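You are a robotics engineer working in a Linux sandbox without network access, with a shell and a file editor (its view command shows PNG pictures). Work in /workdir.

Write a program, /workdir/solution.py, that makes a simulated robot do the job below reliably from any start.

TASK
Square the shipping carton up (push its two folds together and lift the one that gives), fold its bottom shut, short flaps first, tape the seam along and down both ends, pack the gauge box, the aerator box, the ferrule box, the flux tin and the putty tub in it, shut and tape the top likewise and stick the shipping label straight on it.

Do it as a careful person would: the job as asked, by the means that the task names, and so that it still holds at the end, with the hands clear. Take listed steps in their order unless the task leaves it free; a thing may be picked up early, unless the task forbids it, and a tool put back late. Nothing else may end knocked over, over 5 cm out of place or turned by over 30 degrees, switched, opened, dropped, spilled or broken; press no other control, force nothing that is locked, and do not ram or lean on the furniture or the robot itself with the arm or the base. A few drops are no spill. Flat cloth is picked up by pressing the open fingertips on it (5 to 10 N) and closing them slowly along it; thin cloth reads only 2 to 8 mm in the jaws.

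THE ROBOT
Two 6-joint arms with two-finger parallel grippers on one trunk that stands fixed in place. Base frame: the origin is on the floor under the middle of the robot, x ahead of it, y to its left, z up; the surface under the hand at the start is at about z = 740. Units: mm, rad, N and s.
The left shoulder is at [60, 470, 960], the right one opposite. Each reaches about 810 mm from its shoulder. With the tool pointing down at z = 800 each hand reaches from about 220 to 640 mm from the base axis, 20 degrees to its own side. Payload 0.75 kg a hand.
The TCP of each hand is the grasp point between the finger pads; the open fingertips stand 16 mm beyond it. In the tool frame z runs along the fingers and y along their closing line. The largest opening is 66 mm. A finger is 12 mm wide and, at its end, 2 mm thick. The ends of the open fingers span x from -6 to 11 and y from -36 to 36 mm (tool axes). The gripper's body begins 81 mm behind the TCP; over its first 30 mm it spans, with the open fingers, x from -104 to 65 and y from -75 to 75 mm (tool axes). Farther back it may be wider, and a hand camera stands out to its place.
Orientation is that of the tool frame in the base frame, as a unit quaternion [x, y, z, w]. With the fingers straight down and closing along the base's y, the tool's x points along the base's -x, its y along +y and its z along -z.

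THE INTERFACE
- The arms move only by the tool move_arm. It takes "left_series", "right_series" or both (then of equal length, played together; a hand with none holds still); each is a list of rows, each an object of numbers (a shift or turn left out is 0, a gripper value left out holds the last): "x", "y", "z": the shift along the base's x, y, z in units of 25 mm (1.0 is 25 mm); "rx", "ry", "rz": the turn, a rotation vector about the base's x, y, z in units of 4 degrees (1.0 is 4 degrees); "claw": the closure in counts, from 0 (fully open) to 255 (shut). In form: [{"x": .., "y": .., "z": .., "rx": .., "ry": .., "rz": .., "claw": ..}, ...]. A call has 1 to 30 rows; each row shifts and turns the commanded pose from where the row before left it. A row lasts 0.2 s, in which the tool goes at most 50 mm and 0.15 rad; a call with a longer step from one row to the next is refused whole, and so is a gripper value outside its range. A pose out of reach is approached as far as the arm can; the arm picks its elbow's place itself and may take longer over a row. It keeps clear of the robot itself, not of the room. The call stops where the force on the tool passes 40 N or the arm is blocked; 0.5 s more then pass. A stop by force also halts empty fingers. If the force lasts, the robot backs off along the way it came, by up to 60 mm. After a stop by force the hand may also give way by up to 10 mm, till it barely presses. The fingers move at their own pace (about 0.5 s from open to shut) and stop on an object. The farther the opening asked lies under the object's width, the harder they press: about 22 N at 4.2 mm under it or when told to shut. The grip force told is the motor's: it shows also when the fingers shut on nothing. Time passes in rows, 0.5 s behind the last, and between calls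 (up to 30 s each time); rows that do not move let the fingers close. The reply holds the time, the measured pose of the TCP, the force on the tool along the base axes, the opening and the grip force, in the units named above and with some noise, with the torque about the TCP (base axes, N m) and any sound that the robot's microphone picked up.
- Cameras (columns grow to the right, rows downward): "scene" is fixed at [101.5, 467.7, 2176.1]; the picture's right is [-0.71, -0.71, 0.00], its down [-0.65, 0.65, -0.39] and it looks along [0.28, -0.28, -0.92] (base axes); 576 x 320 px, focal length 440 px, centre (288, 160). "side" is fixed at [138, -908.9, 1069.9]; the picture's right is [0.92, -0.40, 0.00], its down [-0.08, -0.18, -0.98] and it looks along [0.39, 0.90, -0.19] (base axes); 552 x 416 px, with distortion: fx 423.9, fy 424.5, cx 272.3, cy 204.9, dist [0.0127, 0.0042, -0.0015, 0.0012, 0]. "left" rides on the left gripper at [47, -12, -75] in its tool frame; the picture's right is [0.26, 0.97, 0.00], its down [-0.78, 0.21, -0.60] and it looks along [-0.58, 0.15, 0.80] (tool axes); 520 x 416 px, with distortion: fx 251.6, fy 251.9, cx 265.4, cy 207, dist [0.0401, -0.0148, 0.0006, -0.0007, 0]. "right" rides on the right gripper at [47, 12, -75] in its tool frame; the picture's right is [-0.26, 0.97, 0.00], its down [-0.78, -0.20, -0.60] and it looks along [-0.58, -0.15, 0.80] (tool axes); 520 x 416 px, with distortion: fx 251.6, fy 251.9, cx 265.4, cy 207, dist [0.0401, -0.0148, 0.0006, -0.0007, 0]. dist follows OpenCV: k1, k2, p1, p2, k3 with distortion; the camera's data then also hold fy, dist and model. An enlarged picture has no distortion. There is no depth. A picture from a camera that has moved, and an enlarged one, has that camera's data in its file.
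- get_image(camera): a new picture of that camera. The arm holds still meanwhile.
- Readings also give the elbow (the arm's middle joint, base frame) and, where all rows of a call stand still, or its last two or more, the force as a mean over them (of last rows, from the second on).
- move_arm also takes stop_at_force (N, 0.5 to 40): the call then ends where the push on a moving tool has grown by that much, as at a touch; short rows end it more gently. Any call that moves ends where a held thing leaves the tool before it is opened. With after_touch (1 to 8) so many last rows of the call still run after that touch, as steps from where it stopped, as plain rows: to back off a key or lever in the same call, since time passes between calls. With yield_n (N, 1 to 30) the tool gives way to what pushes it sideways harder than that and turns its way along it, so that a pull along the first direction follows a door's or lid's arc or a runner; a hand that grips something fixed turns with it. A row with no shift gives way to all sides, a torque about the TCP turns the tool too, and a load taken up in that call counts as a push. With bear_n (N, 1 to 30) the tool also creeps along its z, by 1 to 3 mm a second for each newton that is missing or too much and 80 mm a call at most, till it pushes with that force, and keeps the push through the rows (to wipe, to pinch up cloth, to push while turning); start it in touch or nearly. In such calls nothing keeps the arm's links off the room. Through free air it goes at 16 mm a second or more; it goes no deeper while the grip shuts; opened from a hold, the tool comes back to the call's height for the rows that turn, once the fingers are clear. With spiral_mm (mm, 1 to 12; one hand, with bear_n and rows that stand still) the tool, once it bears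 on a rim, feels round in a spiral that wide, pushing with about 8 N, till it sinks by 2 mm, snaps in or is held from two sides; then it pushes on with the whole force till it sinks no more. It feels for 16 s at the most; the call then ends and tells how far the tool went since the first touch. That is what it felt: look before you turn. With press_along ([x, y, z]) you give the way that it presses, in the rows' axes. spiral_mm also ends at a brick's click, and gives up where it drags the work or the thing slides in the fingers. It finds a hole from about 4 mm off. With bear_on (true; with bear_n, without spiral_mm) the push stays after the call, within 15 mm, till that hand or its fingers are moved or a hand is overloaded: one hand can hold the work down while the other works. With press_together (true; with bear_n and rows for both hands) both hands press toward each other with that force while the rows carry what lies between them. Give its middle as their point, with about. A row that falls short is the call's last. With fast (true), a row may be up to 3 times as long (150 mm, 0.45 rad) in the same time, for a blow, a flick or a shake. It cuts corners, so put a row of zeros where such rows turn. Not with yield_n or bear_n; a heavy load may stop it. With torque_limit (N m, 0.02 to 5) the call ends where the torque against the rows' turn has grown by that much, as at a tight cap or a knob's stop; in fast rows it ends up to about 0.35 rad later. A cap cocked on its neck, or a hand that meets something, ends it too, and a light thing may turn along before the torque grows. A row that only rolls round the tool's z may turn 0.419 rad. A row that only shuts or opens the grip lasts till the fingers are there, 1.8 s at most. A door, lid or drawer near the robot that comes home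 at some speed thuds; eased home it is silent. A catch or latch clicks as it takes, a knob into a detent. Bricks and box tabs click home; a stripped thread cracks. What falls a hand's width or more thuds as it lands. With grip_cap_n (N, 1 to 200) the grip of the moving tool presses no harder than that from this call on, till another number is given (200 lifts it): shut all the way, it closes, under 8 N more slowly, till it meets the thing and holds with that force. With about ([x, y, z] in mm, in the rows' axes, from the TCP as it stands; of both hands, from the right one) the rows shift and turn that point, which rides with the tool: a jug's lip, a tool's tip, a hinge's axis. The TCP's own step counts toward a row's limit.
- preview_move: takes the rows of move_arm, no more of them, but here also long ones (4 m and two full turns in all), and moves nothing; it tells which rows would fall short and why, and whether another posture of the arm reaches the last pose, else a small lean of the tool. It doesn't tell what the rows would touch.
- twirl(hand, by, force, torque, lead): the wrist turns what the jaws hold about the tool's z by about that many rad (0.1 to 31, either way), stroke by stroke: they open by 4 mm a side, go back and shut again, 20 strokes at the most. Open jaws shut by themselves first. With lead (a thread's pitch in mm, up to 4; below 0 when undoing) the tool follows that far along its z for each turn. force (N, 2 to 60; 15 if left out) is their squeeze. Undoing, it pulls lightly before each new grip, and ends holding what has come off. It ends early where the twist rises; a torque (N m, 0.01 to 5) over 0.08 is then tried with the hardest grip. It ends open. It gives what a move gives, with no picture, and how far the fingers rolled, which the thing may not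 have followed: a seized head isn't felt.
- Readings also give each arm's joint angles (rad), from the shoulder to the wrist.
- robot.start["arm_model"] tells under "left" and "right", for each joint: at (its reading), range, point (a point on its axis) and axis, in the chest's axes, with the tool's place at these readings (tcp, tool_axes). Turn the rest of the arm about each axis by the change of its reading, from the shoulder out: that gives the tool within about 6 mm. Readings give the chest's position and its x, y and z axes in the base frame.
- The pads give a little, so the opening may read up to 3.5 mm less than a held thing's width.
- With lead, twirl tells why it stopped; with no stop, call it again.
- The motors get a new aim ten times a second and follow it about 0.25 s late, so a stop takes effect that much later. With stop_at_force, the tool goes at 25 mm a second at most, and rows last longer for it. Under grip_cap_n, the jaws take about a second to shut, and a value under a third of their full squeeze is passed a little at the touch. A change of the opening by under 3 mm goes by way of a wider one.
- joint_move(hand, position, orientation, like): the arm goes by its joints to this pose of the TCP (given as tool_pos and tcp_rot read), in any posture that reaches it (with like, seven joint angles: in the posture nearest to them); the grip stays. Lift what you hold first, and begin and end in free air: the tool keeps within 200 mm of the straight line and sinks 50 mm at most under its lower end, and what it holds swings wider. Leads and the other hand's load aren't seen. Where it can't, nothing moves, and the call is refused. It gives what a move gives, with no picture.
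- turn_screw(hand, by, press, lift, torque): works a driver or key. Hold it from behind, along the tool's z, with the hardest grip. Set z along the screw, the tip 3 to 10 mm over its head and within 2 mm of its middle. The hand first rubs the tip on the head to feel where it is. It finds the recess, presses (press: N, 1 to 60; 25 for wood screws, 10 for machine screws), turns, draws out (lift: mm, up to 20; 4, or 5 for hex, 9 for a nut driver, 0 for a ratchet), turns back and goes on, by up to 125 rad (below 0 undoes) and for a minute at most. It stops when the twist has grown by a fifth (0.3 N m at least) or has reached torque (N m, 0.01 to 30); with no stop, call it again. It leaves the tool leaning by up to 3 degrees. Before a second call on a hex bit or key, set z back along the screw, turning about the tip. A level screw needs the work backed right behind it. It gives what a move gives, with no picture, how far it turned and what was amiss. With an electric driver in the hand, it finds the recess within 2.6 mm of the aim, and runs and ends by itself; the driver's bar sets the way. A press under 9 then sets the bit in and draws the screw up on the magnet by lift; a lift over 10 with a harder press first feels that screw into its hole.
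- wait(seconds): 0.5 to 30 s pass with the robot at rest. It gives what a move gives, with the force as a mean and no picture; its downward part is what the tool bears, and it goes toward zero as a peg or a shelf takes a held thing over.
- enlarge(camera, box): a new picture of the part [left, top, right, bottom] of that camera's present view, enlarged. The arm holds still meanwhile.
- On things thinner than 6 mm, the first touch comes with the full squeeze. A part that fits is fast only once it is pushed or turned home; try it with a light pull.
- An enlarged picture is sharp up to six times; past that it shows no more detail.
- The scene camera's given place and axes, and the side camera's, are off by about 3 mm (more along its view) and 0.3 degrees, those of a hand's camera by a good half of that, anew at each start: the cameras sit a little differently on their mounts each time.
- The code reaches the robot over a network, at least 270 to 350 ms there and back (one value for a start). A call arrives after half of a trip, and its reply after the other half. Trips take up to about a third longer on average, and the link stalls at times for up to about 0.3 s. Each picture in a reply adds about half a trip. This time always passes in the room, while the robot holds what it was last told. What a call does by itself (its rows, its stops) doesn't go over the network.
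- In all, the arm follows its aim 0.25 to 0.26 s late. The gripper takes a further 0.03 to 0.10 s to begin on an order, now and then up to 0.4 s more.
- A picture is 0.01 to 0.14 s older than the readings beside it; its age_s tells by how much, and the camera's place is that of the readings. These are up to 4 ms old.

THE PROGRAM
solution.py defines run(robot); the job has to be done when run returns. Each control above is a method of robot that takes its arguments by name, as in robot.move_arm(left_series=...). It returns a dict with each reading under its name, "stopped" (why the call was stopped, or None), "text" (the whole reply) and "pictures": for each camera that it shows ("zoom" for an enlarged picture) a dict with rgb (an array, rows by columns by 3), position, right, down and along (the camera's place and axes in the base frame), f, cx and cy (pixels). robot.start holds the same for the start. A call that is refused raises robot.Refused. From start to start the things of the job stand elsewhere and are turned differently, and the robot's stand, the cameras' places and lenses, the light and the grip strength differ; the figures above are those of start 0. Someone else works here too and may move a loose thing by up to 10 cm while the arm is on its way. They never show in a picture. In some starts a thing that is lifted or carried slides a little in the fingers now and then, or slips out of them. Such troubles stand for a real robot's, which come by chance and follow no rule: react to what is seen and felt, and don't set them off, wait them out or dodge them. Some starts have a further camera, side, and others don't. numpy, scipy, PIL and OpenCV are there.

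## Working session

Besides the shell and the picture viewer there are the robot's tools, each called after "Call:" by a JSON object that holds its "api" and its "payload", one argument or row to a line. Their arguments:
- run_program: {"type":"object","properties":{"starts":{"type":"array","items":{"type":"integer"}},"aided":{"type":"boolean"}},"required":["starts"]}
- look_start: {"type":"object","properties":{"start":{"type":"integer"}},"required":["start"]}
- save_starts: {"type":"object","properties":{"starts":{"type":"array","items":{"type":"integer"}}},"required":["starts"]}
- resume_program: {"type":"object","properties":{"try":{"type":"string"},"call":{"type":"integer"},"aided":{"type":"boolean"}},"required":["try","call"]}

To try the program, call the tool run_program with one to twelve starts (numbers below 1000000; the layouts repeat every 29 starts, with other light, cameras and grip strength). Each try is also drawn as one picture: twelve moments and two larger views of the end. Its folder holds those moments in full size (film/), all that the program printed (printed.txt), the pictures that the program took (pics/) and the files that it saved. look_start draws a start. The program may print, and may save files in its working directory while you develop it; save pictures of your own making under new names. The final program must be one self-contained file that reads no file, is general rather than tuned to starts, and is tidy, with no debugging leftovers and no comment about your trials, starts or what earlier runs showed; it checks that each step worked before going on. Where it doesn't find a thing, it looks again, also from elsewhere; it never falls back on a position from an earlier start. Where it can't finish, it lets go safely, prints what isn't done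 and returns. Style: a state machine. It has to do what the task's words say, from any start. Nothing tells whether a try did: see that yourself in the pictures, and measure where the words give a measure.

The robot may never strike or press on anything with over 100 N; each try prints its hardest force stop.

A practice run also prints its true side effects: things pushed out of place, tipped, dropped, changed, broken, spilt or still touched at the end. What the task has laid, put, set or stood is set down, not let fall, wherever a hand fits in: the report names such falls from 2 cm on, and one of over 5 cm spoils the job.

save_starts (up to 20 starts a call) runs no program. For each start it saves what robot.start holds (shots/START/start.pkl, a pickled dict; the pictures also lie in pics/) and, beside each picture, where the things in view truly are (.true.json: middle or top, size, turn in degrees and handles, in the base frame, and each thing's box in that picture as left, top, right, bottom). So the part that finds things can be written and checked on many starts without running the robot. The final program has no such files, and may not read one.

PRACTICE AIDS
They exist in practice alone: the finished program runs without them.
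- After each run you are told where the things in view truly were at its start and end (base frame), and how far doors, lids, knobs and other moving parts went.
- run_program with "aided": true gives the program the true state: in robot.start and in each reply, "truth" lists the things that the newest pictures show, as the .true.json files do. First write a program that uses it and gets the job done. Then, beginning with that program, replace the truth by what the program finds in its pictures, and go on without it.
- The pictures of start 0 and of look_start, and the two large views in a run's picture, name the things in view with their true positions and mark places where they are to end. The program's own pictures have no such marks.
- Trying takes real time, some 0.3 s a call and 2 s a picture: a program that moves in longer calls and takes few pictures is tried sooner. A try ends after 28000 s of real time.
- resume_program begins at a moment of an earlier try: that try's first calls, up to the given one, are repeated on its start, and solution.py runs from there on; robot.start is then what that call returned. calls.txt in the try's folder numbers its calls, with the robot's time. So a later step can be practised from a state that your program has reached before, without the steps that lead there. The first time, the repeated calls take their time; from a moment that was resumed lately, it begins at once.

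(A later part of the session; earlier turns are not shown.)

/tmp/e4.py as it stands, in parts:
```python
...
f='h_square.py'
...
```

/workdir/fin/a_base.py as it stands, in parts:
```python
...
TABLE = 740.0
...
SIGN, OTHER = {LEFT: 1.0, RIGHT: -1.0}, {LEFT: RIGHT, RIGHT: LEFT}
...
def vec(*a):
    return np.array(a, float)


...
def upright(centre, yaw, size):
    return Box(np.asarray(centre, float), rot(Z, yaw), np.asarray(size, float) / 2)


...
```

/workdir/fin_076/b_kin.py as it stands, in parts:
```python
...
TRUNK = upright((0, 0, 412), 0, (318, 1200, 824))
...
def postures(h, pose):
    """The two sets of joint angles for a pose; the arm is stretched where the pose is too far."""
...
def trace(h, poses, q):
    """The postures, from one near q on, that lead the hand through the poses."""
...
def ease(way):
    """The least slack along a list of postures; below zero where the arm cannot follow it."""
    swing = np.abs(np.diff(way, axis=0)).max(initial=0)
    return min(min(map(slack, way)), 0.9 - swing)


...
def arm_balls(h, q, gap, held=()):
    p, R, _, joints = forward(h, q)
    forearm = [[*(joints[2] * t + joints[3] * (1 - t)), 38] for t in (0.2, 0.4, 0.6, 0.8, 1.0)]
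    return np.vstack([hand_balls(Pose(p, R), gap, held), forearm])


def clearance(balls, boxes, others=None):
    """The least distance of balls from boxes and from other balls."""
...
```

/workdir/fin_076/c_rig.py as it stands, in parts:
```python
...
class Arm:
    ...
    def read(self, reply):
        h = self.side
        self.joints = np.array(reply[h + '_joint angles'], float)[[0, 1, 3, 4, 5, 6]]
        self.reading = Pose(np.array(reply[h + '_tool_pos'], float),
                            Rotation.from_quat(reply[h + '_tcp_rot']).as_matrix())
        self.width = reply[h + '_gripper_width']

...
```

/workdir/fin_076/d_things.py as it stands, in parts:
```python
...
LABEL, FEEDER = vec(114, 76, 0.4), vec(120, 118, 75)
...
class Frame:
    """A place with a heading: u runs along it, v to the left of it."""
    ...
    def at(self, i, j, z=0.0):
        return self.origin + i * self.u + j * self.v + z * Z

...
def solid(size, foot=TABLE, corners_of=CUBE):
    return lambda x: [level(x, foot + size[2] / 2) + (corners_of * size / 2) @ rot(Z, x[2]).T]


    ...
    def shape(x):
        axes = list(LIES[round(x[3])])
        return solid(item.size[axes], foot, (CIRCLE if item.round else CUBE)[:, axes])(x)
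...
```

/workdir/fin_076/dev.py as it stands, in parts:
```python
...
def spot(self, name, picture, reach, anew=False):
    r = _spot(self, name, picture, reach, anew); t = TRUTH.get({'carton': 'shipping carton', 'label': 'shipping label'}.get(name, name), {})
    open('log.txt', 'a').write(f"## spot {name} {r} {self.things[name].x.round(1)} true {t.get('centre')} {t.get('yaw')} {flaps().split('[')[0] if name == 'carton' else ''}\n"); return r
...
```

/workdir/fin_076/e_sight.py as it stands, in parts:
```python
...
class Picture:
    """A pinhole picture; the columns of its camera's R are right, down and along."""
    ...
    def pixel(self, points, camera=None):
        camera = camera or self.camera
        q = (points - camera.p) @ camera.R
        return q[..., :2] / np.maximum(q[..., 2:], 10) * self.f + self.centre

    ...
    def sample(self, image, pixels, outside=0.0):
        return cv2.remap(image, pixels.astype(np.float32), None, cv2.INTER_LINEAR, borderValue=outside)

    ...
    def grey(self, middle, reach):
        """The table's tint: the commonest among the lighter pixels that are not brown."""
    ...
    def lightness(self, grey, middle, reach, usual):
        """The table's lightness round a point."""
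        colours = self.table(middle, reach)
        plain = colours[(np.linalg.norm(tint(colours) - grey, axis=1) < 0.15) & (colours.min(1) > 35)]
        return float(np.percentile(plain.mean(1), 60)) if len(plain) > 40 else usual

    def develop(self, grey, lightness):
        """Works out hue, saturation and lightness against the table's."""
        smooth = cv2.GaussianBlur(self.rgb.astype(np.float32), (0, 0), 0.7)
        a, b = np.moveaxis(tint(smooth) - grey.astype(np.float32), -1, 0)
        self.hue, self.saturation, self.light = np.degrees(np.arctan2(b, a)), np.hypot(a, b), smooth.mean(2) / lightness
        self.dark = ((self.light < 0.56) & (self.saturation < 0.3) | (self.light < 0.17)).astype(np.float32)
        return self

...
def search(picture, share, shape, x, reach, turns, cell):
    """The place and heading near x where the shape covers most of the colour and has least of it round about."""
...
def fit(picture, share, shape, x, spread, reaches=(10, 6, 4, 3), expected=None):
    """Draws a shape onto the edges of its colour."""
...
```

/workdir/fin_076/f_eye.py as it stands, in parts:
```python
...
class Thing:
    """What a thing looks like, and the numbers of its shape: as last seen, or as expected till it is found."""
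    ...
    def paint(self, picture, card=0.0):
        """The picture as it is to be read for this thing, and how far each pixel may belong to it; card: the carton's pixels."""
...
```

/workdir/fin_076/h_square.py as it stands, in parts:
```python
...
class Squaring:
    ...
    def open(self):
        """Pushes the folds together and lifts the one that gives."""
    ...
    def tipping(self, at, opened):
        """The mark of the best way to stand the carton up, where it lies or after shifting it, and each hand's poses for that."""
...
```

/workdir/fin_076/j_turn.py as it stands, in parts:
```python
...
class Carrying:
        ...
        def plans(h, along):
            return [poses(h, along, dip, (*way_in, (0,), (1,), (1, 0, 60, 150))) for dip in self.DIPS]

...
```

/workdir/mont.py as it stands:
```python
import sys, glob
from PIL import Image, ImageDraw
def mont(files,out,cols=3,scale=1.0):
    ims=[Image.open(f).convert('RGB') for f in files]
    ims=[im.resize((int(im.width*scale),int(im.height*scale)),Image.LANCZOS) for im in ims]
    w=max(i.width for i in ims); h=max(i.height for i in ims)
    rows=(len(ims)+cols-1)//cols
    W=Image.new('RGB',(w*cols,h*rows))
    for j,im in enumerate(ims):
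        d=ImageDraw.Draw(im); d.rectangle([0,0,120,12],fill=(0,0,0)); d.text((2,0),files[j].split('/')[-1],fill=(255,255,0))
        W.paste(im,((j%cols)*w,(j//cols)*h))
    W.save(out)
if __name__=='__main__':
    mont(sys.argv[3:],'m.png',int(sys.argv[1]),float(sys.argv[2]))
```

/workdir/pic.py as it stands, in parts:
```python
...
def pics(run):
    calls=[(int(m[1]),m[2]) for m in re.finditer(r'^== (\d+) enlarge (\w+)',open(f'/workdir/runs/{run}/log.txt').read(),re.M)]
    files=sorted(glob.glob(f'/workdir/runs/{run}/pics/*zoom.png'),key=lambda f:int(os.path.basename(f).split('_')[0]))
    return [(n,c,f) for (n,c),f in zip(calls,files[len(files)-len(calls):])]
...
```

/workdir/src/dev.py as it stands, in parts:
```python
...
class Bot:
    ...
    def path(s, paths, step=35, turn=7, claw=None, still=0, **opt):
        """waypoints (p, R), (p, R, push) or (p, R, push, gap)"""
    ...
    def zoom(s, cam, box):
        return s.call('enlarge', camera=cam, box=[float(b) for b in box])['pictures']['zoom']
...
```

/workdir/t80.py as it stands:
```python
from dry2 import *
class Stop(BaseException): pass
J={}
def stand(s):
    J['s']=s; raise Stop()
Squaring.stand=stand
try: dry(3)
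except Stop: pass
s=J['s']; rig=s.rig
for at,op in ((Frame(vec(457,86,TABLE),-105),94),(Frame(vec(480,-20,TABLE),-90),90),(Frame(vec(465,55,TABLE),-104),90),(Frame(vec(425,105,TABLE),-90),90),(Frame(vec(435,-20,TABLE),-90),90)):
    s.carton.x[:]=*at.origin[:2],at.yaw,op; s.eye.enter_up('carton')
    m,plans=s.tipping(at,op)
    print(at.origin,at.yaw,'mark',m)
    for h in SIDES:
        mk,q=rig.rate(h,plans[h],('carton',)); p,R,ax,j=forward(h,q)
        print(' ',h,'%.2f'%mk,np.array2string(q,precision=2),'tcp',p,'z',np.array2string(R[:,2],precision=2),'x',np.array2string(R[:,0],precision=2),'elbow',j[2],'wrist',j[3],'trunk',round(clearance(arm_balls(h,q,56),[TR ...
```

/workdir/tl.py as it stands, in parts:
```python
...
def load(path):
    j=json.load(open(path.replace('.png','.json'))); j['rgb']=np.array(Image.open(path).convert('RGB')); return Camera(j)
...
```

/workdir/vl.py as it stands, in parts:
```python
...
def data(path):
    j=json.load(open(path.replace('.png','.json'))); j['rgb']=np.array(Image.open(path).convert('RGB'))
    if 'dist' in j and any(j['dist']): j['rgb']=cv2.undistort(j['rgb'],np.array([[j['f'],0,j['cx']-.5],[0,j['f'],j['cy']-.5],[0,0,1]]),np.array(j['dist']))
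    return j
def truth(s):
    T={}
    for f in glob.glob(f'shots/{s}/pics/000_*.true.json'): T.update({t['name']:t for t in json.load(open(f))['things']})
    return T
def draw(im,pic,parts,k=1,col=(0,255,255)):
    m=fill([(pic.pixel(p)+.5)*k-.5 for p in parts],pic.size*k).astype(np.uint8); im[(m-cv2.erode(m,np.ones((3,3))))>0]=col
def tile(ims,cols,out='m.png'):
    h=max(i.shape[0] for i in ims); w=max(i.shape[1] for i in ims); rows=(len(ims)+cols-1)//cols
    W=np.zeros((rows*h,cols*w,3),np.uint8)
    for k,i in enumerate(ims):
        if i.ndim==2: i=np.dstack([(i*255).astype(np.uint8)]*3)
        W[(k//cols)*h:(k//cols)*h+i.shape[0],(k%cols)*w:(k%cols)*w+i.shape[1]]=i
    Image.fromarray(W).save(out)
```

```bash
cd /workdir && cd runs/076_start260/pics && python3 /workdir/mont.py 3 0.8 687_zoom.png 688_zoom.png 689_zoom.png 696_zoom.png 697_zoom.png 701_zoom.png; ls -la m.png /workdir/m.png; mv m.png /workdir/m.png 2>/dev/null; cat 696_zoom.json; cd /workdir; grep -h "body\|itself" runs/*/log.txt | cut -c1-200 | sed 's/[0-9]\+/N/g' | sort | uniq -c | sort -rn | head
```

```text
-rw-r--r-- 1 agent agent 817891 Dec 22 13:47 /workdir/m.png
-rw-r--r-- 1 agent agent 884372 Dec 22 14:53 m.png
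{"position": [492.3, -292.0, 940.1], "right": [0.6099, -0.0954, 0.7867], "down": [-0.3373, -0.9296, 0.1487], "along": [0.7171, -0.356, -0.5991], "f": 257.8, "cx": 264.8, "cy": 207.8, "age_s": 0.089}     13    !! right hand out of reach, approached as far as the arm can: row N (row N: the arm would meet the robot's body; short by N.N mm and N.N rad)
      2    !! left hand out of reach, approached as far as the arm can: row N (row N: the arm would meet the robot's body; short by N.N mm and N.N rad)
      1 ## TROUBLE calibrate a move was cut short: stopped (right hand): the arm was blocked (arm near the robot's body); the commanded pose  lw=N [[N.N, -N.N, N.N], -N.N, N]
      1    !! stopped in row N (right hand): the force on the tool passed its limit at N N (the readings are from after the stop) (hand on the robot's body); the commanded pose is now the measured one
      1    !! stopped (right hand): the arm was blocked (arm near the robot's body); the commanded pose is now the measured one
```

View /workdir/m.png

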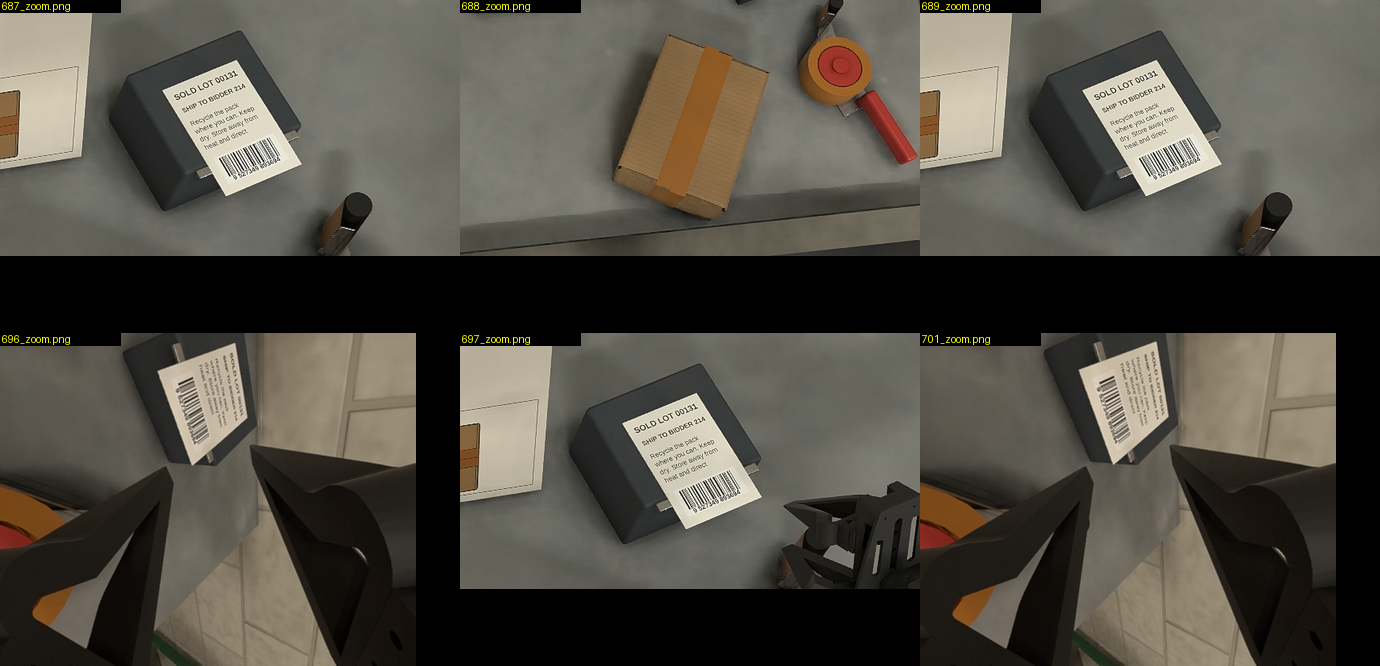

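```bash
cd /workdir && cat fin/e_sight.py
```

```text
# ---------------------------------------------------------------- finding shapes in pictures

# Hue and its leeway, and the saturations between which a pixel comes to count, all against the table's grey.
COLOURS = {'brown': (63, 24, 0.12, 0.38), 'orange': (64, 12, 0.56, 0.72), 'red': (32, 14, 0.25, 0.6),
           'yellow': (78, 11, 0.5, 0.8), 'green': (162, 35, 0.12, 0.32), 'blue': (-115, 30, 0.16, 0.4),
           'purple': (-28, 30, 0.12, 0.3)}
UNSEEN = 0.35   # what a hidden pixel counts for in a search

Edges = namedtuple('Edges', 'a b t normal pixel')   # at t between two corners, the outline crosses this pixel
Fit = namedtuple('Fit', 'x match seen')             # the share of the visible outline that is met, the visible share


def ramp(value, low, high):
    return np.clip((value - low) / (high - low), 0, 1)


def tint(rgb):
    logs = np.log(rgb.astype(np.float32) + 6)
    return np.stack([logs[..., 0] - logs[..., 1], (logs[..., 0] + logs[..., 1]) / 2 - logs[..., 2]], -1)


class Picture:
    """A pinhole picture; the columns of its camera's R are right, down and along."""

    def __init__(self, data):
        self.rgb = np.ascontiguousarray(data['rgb'])
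        left, _, right = np.linalg.svd(np.column_stack([data['right'], data['down'], data['along']]))
        self.camera = self.reported = Pose(np.array(data['position'], float), left @ right)
        self.f, self.centre = float(data['f']), vec(data['cx'], data['cy']) - 0.5
        self.size = np.array(self.rgb.shape[1::-1])

    def pixel(self, points, camera=None):
        camera = camera or self.camera
        q = (points - camera.p) @ camera.R
        return q[..., :2] / np.maximum(q[..., 2:], 10) * self.f + self.centre

    def shows(self, pixels):
        return ((pixels >= 0) & (pixels <= self.size - 1)).all(-1)

    def scale(self, points):
        """Pixels to the millimetre at these points."""
        return self.f / np.maximum((points - self.camera.p) @ self.camera.R[:, 2], 30)

    def sample(self, image, pixels, outside=0.0):
        return cv2.remap(image, pixels.astype(np.float32), None, cv2.INTER_LINEAR, borderValue=outside)

    def table(self, middle, reach):
        """The colours of the table, or of what hides it, round a point."""
        steps = np.linspace(-reach, reach, 40)
        pixels = self.pixel(np.stack(np.meshgrid(middle[0] + steps, middle[1] + steps, [TABLE]), -1)[:, :, 0])
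        return self.sample(self.rgb, pixels)[self.shows(pixels)]

    def grey(self, middle, reach):
        """The table's tint: the commonest among the lighter pixels that are not brown."""
        colours = self.table(middle, reach)
        tints = tint(colours[colours.min(1) > 45])
        grey = np.median(tints[tints[:, 1] < np.percentile(tints[:, 1], 40)], 0)
        for _ in range(5):
            off = np.linalg.norm(tints - grey, axis=1)
            grey = tints[off <= max(0.06, off.min())].mean(0)
        return grey

    def lightness(self, grey, middle, reach, usual):
        """The table's lightness round a point."""
        colours = self.table(middle, reach)
        plain = colours[(np.linalg.norm(tint(colours) - grey, axis=1) < 0.15) & (colours.min(1) > 35)]
        return float(np.percentile(plain.mean(1), 60)) if len(plain) > 40 else usual

    def develop(self, grey, lightness):
        """Works out hue, saturation and lightness against the table's."""
        smooth = cv2.GaussianBlur(self.rgb.astype(np.float32), (0, 0), 0.7)
        a, b = np.moveaxis(tint(smooth) - grey.astype(np.float32), -1, 0)
        self.hue, self.saturation, self.light = np.degrees(np.arctan2(b, a)), np.hypot(a, b), smooth.mean(2) / lightness
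        self.dark = ((self.light < 0.56) & (self.saturation < 0.3) | (self.light < 0.17)).astype(np.float32)
        return self

    def screen(self, balls):
        """Counts the pixels behind these balls as hidden that are neither coloured nor as light as the table."""
        behind = np.zeros_like(self.dark)
        for pixel, radius in zip(self.pixel(balls[:, :3]), balls[:, 3] * self.scale(balls[:, :3])):
            cv2.circle(behind, tuple(int(k) for k in np.clip(pixel, -1e4, 1e4)), int(radius), 1, cv2.FILLED)
        self.dark = np.maximum(self.dark, behind * (((self.light < 0.95) | (self.light > 1.2)) & (self.saturation < 0.15)))

    def share(self, *colours):
        """For each pixel, how far it is of one of the colours."""
        shares = []
        for colour in colours:
            if colour == 'white':
                shares.append(ramp(self.light, 1.2, 1.45) * ramp(self.saturation, 0.3, 0.2))
            else:
                hue, leeway, low, high = COLOURS[colour]
                shares.append(ramp(self.saturation, low, high) * ramp(self.light, 0.1, 0.2)
                              * ramp(np.abs(wrap(self.hue - hue)), 1.3 * leeway, 0.7 * leeway))
        return np.minimum(sum(shares), 1).astype(np.float32)

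    def cover(self, parts):
        return fill([self.pixel(part) for part in parts], self.size)


def fill(polygons, size):
    image = np.zeros(size[::-1], np.float32)
    for points in polygons:
        cv2.fillConvexPoly(image, cv2.convexHull(np.clip(points * 16, -1e6, 1e6).round().astype(np.int32)), 1, shift=4)
    return image


def search(picture, share, shape, x, reach, turns, cell):
    """The place and heading near x where the shape covers most of the colour and has least of it round about."""
    eye = picture.camera.p
    height = np.vstack(shape(x))[:, 2].mean()
    shadows = [[(eye[:2] - x[:2] + (part - eye)[:, :2] * (height - eye[2]) / (part[:, 2:] - eye[2])) / cell
                for part in shape(x + turn * np.eye(len(x))[2])] for turn in turns]
    n, m = int(np.abs(np.vstack(sum(shadows, []))).max()) + 7, (np.ones(2) * reach / cell).astype(int)
    spans = [x[i] + cell * np.arange(-n - m[i], n + m[i] + 1) for i in (0, 1)]
    pixels = picture.pixel(np.stack(np.meshgrid(*spans, [height]), -1)[:, :, 0])
    plan, sure = picture.sample(np.maximum(share, UNSEEN * picture.dark), pixels, UNSEEN), picture.sample(share, pixels)
    best = None
    for turn, shadow in zip(turns, shadows):
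        inside = fill([part + n for part in shadow], (2 * n + 1, 2 * n + 1))
        around = cv2.dilate(inside, np.ones((11, 11))) - inside
        marks = cv2.matchTemplate(plan, inside / inside.sum() - around / around.sum(), cv2.TM_CCORR)
        covered = cv2.matchTemplate(sure, inside / inside.sum(), cv2.TM_CCORR)
        marks = np.minimum(marks, 2 * covered)
        j, i = np.unravel_index(marks.argmax(), marks.shape)
        if best is None or marks[j, i] > best[0]:
            best = marks[j, i], x + np.r_[cell * (i - m[0]), cell * (j - m[1]), turn, np.zeros(len(x) - 3)]
    return best


def outline(picture, share, parts, reach):
    """Where the colour ends within reach of the parts' outline; how many points of it are in sight, and of how many."""
    points = np.vstack(parts)
    pixels, scale = picture.pixel(points), float(np.median(picture.scale(points)))
    found, first = [], 0
    for part in parts:
        hull = first + cv2.convexHull(pixels[first:first + len(part)].astype(np.float32), returnPoints=False)[:, 0]
        for a, b in zip(hull, np.roll(hull, -1)):
            n = math.ceil(norm(points[a] - points[b]) / 4 - 0.3)
            found += [(a, b, (i + 0.5) / n) for i in range(n)]
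        first += len(part)
    a, b, t = np.array(found).T
    a, b, t = a.astype(int), b.astype(int), t[:, None]
    middle, along = picture.pixel(points[a] * (1 - t) + points[b] * t), pixels[b] - pixels[a]
    normal = along[:, ::-1] * (1, -1) / (np.linalg.norm(along, axis=1, keepdims=True) + 1e-9)
    width, span = max(3, round(2 * scale)), max(2, round(reach * scale))
    rims = cv2.findContours(picture.cover(parts).astype(np.uint8), cv2.RETR_EXTERNAL, cv2.CHAIN_APPROX_SIMPLE)[0]
    cover = cv2.drawContours(np.zeros_like(share), rims, -1, 1, cv2.FILLED)
    free = picture.sample(cover, middle[:, None] + normal[:, None] * vec(2, 2 + width)[:, None]).max(1) < 0.2
    if not free.any():
        return Edges(a[free], b[free], t[free], normal[free], middle[free]), 0, 1
    free = np.flatnonzero(free)[np.unique((middle[free] / (3 * scale)).round(), return_index=True, axis=0)[1]]
    a, b, t, middle, normal = a[free], b[free], t[free], middle[free], normal[free]
    lines = middle[:, None] + normal[:, None] * (np.arange(-span - width, span + width) + 0.5)[:, None]
    sums, dark = (np.pad(np.cumsum(values, 1), ((0, 0), (1, 0))) / width for values in
                  (picture.sample(share, lines), np.maximum(picture.sample(picture.dark, lines), ~picture.shows(lines))))
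    inner, outer = sums[:, width:-width] - sums[:, :-2 * width], sums[:, 2 * width:] - sums[:, width:-width]
    hidden = dark[:, 2 * width:] - dark[:, width:-width] > 0.4
    steps = np.where(hidden, 0, inner - outer)
    rows, k = np.arange(len(a)), (steps - 0.25 * np.abs(np.linspace(-1, 1, 2 * span + 1))).argmax(1)
    good = steps[rows, k] > 0.5
    offset = k - span + (inner + outer - 1)[rows, k] * width * 0.5
    edges = Edges(*(value[good] for value in (a, b, t, normal, middle + normal * offset[:, None])))
    return edges, int((good | ~hidden[:, span - 2:span + 3].any(1)).sum()), len(a)


def misfit(picture, edges, parts, camera=None):
    """By how many millimetres the parts' outline is off the edges."""
    points = np.vstack(parts)
    points = points[edges.a] * (1 - edges.t) + points[edges.b] * edges.t
    return ((picture.pixel(points, camera) - edges.pixel) * edges.normal).sum(1) / picture.scale(points)


def solve(errors, x, expected, spread, tolerance, rounds=3):
    """Robust least squares, with each number believed to lie within its spread of the expected value."""
    for _ in range(rounds):
        error = errors(x)
        slopes = np.column_stack([errors(x + step) - error for step in np.diag(spread / 100)]) * 100
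        weighted = slopes.T * (0.3 / (1 + (error / tolerance) ** 2))
        x = x - spread * np.linalg.solve(weighted @ slopes + np.eye(len(x)), weighted @ error + (x - expected) / spread)
    return x


def fit(picture, share, shape, x, spread, reaches=(10, 6, 4, 3), expected=None):
    """Draws a shape onto the edges of its colour."""
    expected, spread = x if expected is None else expected, np.array(spread, float)
    for reach in reaches:
        edges, visible, whole = outline(picture, share, shape(x), reach)
        if len(edges.a) < 6:
            return Fit(x, 0.0, 0.0)
        x = solve(lambda k: misfit(picture, edges, shape(k)), x, expected, spread, reach / 3)
    leeway = 1.5 + 0.5 / float(picture.scale(shape(x)[0][0]))
    return Fit(x, float((np.abs(misfit(picture, edges, shape(x))) < leeway).sum()) / visible, visible / whole)
```

```bash
cd /workdir && cat > t81.py <<'EOF'
from vl import *
for run in sorted(glob.glob('runs/076_*')):
    fs=sorted(glob.glob(run+'/pics/*zoom.png'),key=lambda f:int(os.path.basename(f).split('_')[0]))
    J=[json.load(open(f.replace('.png','.json'))) for f in fs]
    hand=[i for i,j in enumerate(J) if j['position'][2]<1600]
    # first right picture: after the first run of hand pictures
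    k=next(i for n,i in enumerate(hand[1:]) if i-hand[n]>1)
    P=Picture(data(fs[k])); mid=vec(450,-20); grey=P.grey(mid,300); us=P.lightness(grey,mid,300,105.)
    lab=[i for i in hand if abs(J[i]['right'][2])>.6 and i>len(fs)*.6 and 900<J[i]['position'][2]<990 and J[i]['along'][0]>.5]
    if not lab: continue
    T=truth(int(run[-3:])%29)['shipping label']; c=np.array(T['centre'])
    Q=Picture(data(fs[lab[0]])); L=Q.lightness(grey,c,150,us); Q.develop(grey,min(max(L,.7*us),1.15*us))
    pts=np.array([Frame(c,T['yaw']+90).at(i,j) for i in range(-45,46,5) for j in range(-28,29,4)]); px=Q.pixel(pts)[None]
    print(run[-3:],os.path.basename(fs[k]),os.path.basename(fs[lab[0]]),'grey',np.array2string(grey,precision=2),'usual %.0f here %.0f'%(us,L),'light',np.array2string(np.percentile(Q.sample(Q.light,px),[50,80]),precision=2),'sat',np.array2string(np.percentile(Q.sample(Q.saturation,px),[50,80]),precision=2),np.percentile(Q.sample(Q.rgb,px)[0],80,axis=0))
EOF
python3 t81.py
```

```text
238 058_zoom.png 680_zoom.png grey [0.04 0.1 ] usual 91 here 94 light [1.9  1.99] sat [0.03 0.03] [206. 195. 178.]
248 059_zoom.png 691_zoom.png grey [-0.03  0.07] usual 105 here 94 light [1.8  1.96] sat [0.03 0.04] [192. 194. 177.]
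249 054_zoom.png 666_zoom.png grey [0.06 0.1 ] usual 125 here 130 light [1.42 1.55] sat [0.04 0.05] [221. 204. 187.]
250 058_zoom.png 662_zoom.png grey [0.01 0.07] usual 100 here 122 light [1.57 1.64] sat [0.04 0.05] [202. 196. 181.]
252 058_zoom.png 724_zoom.png grey [0.08 0.17] usual 129 here 115 light [1.5  1.64] sat [0.03 0.04] [212.  191.2 166. ]
254 059_zoom.png 712_zoom.png grey [0.   0.06] usual 95 here 132 light [1.09 1.56] sat [0.03 0.08] [180. 176. 163.]
256 060_zoom.png 693_zoom.png grey [0.1  0.16] usual 112 here 104 light [1.79 1.92] sat [0.03 0.05] [228. 206. 183.]
258 060_zoom.png 707_zoom.png grey [-0.02 -0.04] usual 118 here 118 light [1.27 1.77] sat [0.05 0.08] [210. 210. 211.]
259 061_zoom.png 689_zoom.png grey [-0.05 -0.01] usual 103 here 92 light [1.74 1.84] sat [0.05 0.05] [174.4 178.2 173. ]
260 059_zoom.png 696_zoom.png grey [0.06 0.14] usual 102 here 91 light [1.93 2.01] sat [0.02 0.03] [203. 189. 168.]
```

```bash
cd /workdir && cat > t82.py <<'EOF'
from vl import *
T=truth(28)['shipping label']; c=np.array(T['centre']); grey=vec(.06,.14); us=102
ims=[]
for f in ('696','701','722'):
    Q=Picture(data(f'runs/076_start260/pics/{f}_zoom.png')); L=Q.lightness(grey,c,150,us); Q.develop(grey,L)
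    th=Thing('label', ('white',), solid(LABEL, TABLE + FEEDER[2]), (*c[:2], 18), (20, 20, 8), range(-56, 57, 8), feeder)
    P,share=th.paint(Q)
    mark,x=search(P,share,th.shape,th.x,25,range(-24,25,4),3); F=fit(P,share,th.shape,x,th.spread,(7.5,6,4,3))
    print(mark,x,F)
    im=Q.rgb.copy(); draw(im,Q,th.shape(x)); draw(im,Q,th.shape(F.x),col=(255,0,0)); ims+=[cv2.resize(im[:220,120:380],None,fx=2,fy=2),cv2.resize(share[:220,120:380],None,fx=2,fy=2)]
tile(ims[:2],2)
EOF
python3 t82.py
```

```text
0.8050989 [ 656. -280.   18.] Fit(x=array([ 663.5, -276.3,   17.9]), match=0.47674418604651164, seen=1.0)
0.80792725 [ 659. -280.   18.] Fit(x=array([ 663.8, -276.5,   18. ]), match=0.5172413793103449, seen=1.0)
0.81697714 [ 665. -277.   18.] Fit(x=array([ 663.5, -276.4,   17.8]), match=0.5119047619047619, seen=1.0)
```

View /workdir/m.png

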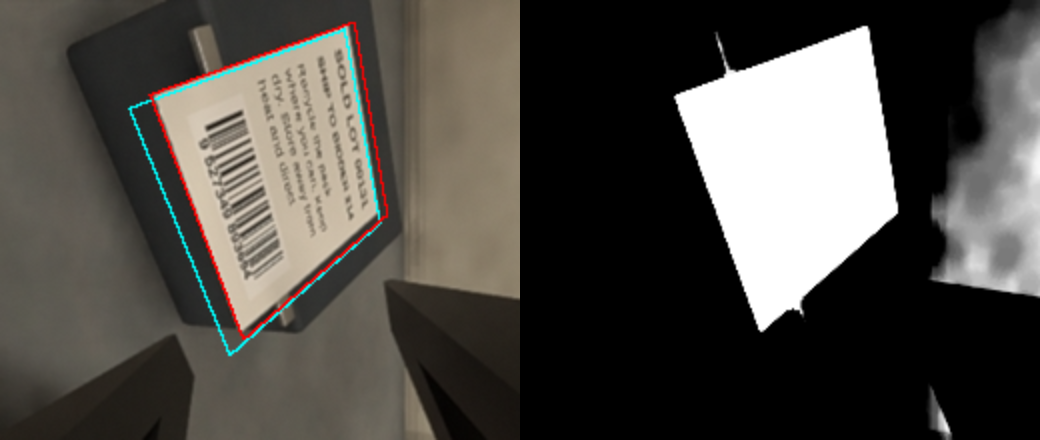

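```bash
cd /workdir && cat > t83.py <<'EOF'
exec(open('t80.py').read().split('for at,op')[0])
def show(plans,but):
    for h in (LEFT,):
        for hold,plan in zip(itertools.product((5, 15, 10, 0, 20, 25, 30, 40), (1, -1)),plans[h]):
            out=[]
            for q in postures(h,plan[0]):
                way=np.array(trace(h,plan,q)); balls=np.vstack([arm_balls(h,k,56) for k in way]); cl={n:clearance(balls,b) for n,b in rig.room.items() if n!='carton'}; n=min(cl,key=cl.get)
                out.append('ease %5.2f %s %3.0f q3max %.2f q4 %.2f..%.2f q5 %.2f..%.2f q6 %.2f..%.2f'%(ease(way),n[:5],cl[n],way[:,2].max(),*[f(way[:,j]) for j in (3,4,5) for f in (min,max)]))
            print(hold,' | '.join(out))
    raise Stop()
rig.pair=show
try: s.tipping(Frame(vec(457,86,TABLE),-105),94)
except Stop: pass
print({n:t.x.round() for n,t in s.eye.things.items()})
EOF
python3 t83.py | grep -v JUMP
cat > t84.py <<'EOF'
from vl import *
rows=[]
for f in glob.glob('runs/0[5-7]*/log.txt'):
    L=open(f).read().split('\n== ')
    for c in L:
        for m in re.finditer(r'^   ([lr]) p.* q\[([^\]]*)\]',c,re.M):
            q=np.array(m[2].split(),float); h=LEFT if m[1]=='l' else RIGHT
            body=(h+' hand') in c and 'body' in c
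            if q[2]>2.6 or body:
                b=arm_balls(h,q,56)[:-5]; col=upright((60,470*SIGN[h],900),0,(1,1,200))
                rows.append((round(clearance(b,[col])),round(clearance(b,[TRUNK])),body,f[5:-8],c[:4],m[1],q.tolist()))
rows.sort()
for r in rows[:14]: print(r)
print(); 
for r in rows:
    if r[2]: print(r)
print(max(r[-1][2] for r in rows)); b=arm_balls(LEFT,vec(0.88,0.53,2.83,-2.75,1.61,0.15),56)[:-5]; print('235:',clearance(b,[upright((60,470,900),0,(1,1,200))]),clearance(b,[TRUNK]))
EOF
python3 t84.py
```

```text
(5, 1) ease -2.65 trunk   6 q3max 2.79 q4 -3.04..0.34 q5 0.25..1.80 q6 -5.71..-2.94 | ease -0.43 trunk   6 q3max 2.79 q4 0.10..3.48 q5 -1.80..-0.25 q6 -2.56..0.20
(5, -1) ease -0.32 gauge -31 q3max 2.79 q4 -3.04..0.34 q5 0.25..1.80 q6 -2.56..0.20 | ease -2.65 gauge -31 q3max 2.79 q4 0.10..3.48 q5 -1.80..-0.25 q6 -5.71..-2.94
(15, 1) ease -2.74 gauge  33 q3max 2.84 q4 -3.07..0.44 q5 0.17..1.52 q6 -5.80..-3.05 | ease -0.52 gauge  33 q3max 2.84 q4 0.07..3.58 q5 -1.52..-0.17 q6 -2.66..0.10
(15, -1) ease -0.50 gauge -22 q3max 2.84 q4 -3.07..0.44 q5 0.17..1.52 q6 -2.66..0.10 | ease -2.74 gauge -22 q3max 2.84 q4 0.07..3.58 q5 -1.52..-0.17 q6 -5.80..-3.05
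(10, 1) ease -2.70 gauge  27 q3max 2.83 q4 -3.06..0.39 q5 0.20..1.61 q6 -5.75..-2.99 | ease -0.48 gauge  27 q3max 2.83 q4 0.09..3.53 q5 -1.61..-0.20 q6 -2.61..0.15
(10, -1) ease -0.38 gauge -29 q3max 2.83 q4 -3.06..0.39 q5 0.20..1.61 q6 -2.61..0.15 | ease -2.70 gauge -29 q3max 2.83 q4 0.09..3.53 q5 -1.61..-0.20 q6 -5.75..-2.99
(0, 1) ease -2.62 trunk -17 q3max 2.75 q4 -3.03..0.29 q5 0.27..1.96 q6 -5.67..-2.89 | ease -0.38 trunk -17 q3max 2.75 q4 0.11..3.43 q5 -1.96..-0.27 q6 -2.53..0.25
(0, -1) ease -0.04 gauge -37 q3max 2.75 q4 -3.03..0.29 q5 0.27..1.96 q6 -2.53..0.25 | ease -2.62 gauge -37 q3max 2.75 q4 0.11..3.43 q5 -1.96..-0.27 q6 -5.67..-2.89
(20, 1) ease -2.80 gauge  39 q3max 2.84 q4 -3.08..0.48 q5 0.13..1.62 q6 -5.85..-3.08 | ease -0.61 gauge  39 q3max 2.84 q4 0.06..3.62 q5 -1.62..-0.13 q6 -2.71..0.06
(20, -1) ease -0.61 gauge -12 q3max 2.84 q4 -3.08..0.48 q5 0.13..1.62 q6 -2.71..0.06 | ease -2.80 gauge -12 q3max 2.84 q4 0.06..3.62 q5 -1.62..-0.13 q6 -5.85..-3.08
(25, 1) ease -1.11 gauge  46 q3max 2.82 q4 -3.88..-2.62 q5 -1.73..0.93 q6 2.91..4.16 | ease -0.35 gauge  46 q3max 2.82 q4 -0.74..0.52 q5 -0.93..1.73 q6 -0.23..1.02
(25, -1) ease -0.83 gauge   0 q3max 2.82 q4 -3.88..-2.62 q5 -1.73..0.93 q6 -0.23..1.02 | ease -1.11 gauge   0 q3max 2.82 q4 -0.74..0.52 q5 -0.93..1.73 q6 2.91..4.16
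(30, 1) ease -0.66 gauge  54 q3max 2.78 q4 -3.35..-2.18 q5 -1.83..0.76 q6 2.40..3.72 | ease -0.31 gauge  54 q3max 2.78 q4 -0.21..0.96 q5 -0.76..1.83 q6 -0.74..0.58
(30, -1) ease -0.31 gauge  12 q3max 2.78 q4 -3.35..-2.18 q5 -1.83..0.76 q6 -0.74..0.58 | ease -0.66 gauge  12 q3max 2.78 q4 -0.21..0.96 q5 -0.76..1.83 q6 2.40..3.72
(40, 1) ease -0.73 gauge  69 q3max 2.66 q4 -3.17..-2.45 q5 -2.05..0.43 q6 2.83..3.79 | ease -0.04 gauge  69 q3max 2.66 q4 -0.03..0.69 q5 -0.43..2.05 q6 -0.31..0.65
(40, -1) ease -0.21 gauge  36 q3max 2.66 q4 -3.17..-2.45 q5 -2.05..0.43 q6 -0.31..0.65 | ease -0.73 gauge  36 q3max 2.66 q4 -0.03..0.69 q5 -0.43..2.05 q6 2.83..3.79
{'carton': array([ 459.,   87., -105.,   87.]), 'signboard': array([730.,  67.,   1.]), 'gun': array([ 356., -432.,   10.]), 'label': array([ 682., -294.,   -9.]), 'gauge box': array([305., 344.,  90.,   0.]), 'aerator box': array([305., 434., 174.,   0.]), 'ferrule box': array([393., 344.,   0.,   0.]), 'flux tin': array([407., 416., 152.,   0.]), 'putty tub': array([514., 388.,  75.,   0.])}
(71, 114, False, '063_start84', '35 m', 'l', [0.45, -0.97, 2.85, -0.32, 0.55, -1.36])
(72, 118, False, '067_start104', '35 m', 'l', [-0.53, -0.65, 2.68, 0.91, 0.79, 2.19])
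(73, 123, False, '068_start133', '35 m', 'l', [-0.51, -0.67, 2.67, 0.9, 0.79, 2.22])
(74, 68, False, '062_start52', '26 m', 'l', [-0.09, -0.54, 2.89, 1.89, 0.45, 1.62])
(74, 68, False, '070_start168', '26 m', 'l', [-0.11, -0.54, 2.89, 1.87, 0.46, 1.62])
(75, 66, False, '062_start44', '20 m', 'l', [-0.06, -0.52, 2.89, 1.97, 0.43, 1.55])
(76, 115, False, '068_start142', '35 m', 'l', [0.41, -0.89, 2.84, -0.31, 0.47, -1.39])
(79, 118, False, '062_start55', '34 m', 'l', [0.42, -0.9, 2.83, -0.31, 0.49, -1.38])
(79, 118, False, '069_start142', '35 m', 'l', [0.41, -0.89, 2.83, -0.29, 0.48, -1.4])
(84, 55, False, '071_start212', '56 m', 'r', [0.16, -0.29, 2.89, 2.05, 0.77, 0.28])
(84, 91, False, '062_start52', '37 m', 'l', [0.84, -0.56, 2.85, -1.73, 0.32, -2.03])
(86, 58, False, '061_start9', '84 m', 'r', [1.05, -0.43, 2.86, -1.89, 0.56, -0.14])
(87, 59, False, '063_start78', '34 m', 'l', [-0.37, -0.34, 2.87, 1.5, 1.04, 0.43])
(87, 93, False, '062_start44', '33 m', 'l', [0.82, -0.54, 2.84, -1.78, 0.3, -2.0])

(132, 21, True, '071_start211', '68 m', 'r', [0.54, -0.1, 2.67, 0.63, 0.62, 0.16])
(133, 22, True, '071_start211', '69 j', 'r', [0.53, -0.1, 2.67, 0.65, 0.62, 0.16])
(153, -4, True, '060_start1', '225 ', 'r', [1.09, 0.07, 2.68, -1.85, 0.84, -0.58])
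(153, 0, True, '060_start1', '240 ', 'r', [1.06, 0.07, 2.68, -1.88, 0.83, -0.58])
(153, 0, True, '060_start1', '241 ', 'r', [1.06, 0.07, 2.68, -1.89, 0.83, -0.57])
(153, 0, True, '060_start1', '242 ', 'r', [1.06, 0.07, 2.68, -1.89, 0.83, -0.57])
(155, 1, True, '060_start1', '204 ', 'r', [1.06, 0.08, 2.67, -1.89, 0.83, -0.58])
(155, 1, True, '060_start1', '205 ', 'r', [1.06, 0.08, 2.67, -1.89, 0.83, -0.58])
(155, 1, True, '060_start1', '206 ', 'r', [1.06, 0.08, 2.67, -1.89, 0.83, -0.58])
(155, 1, True, '060_start1', '216 ', 'r', [1.06, 0.08, 2.67, -1.89, 0.83, -0.58])
(155, 1, True, '060_start1', '217 ', 'r', [1.06, 0.08, 2.67, -1.89, 0.83, -0.58])
(155, 1, True, '060_start1', '218 ', 'r', [1.06, 0.08, 2.67, -1.89, 0.83, -0.58])
(155, 1, True, '060_start1', '229 ', 'r', [1.05, 0.08, 2.67, -1.9, 0.82, -0.56])
(155, 1, True, '060_start1', '238 ', 'r', [1.07, 0.07, 2.67, -1.89, 0.83, -0.56])
(159, 2, True, '060_start1', '230 ', 'r', [1.04, 0.1, 2.66, -1.93, 0.82, -0.56])
(394, -1, True, '060_start1', '238 ', 'l', [1.35, 0.59, 1.73, -1.52, 0.85, -0.9])
(406, 2, True, '060_start1', '207 ', 'l', [1.33, 0.65, 1.67, -1.49, 0.84, -0.94])
2.89
235: 95.42267282232928 14.55264296543342
```

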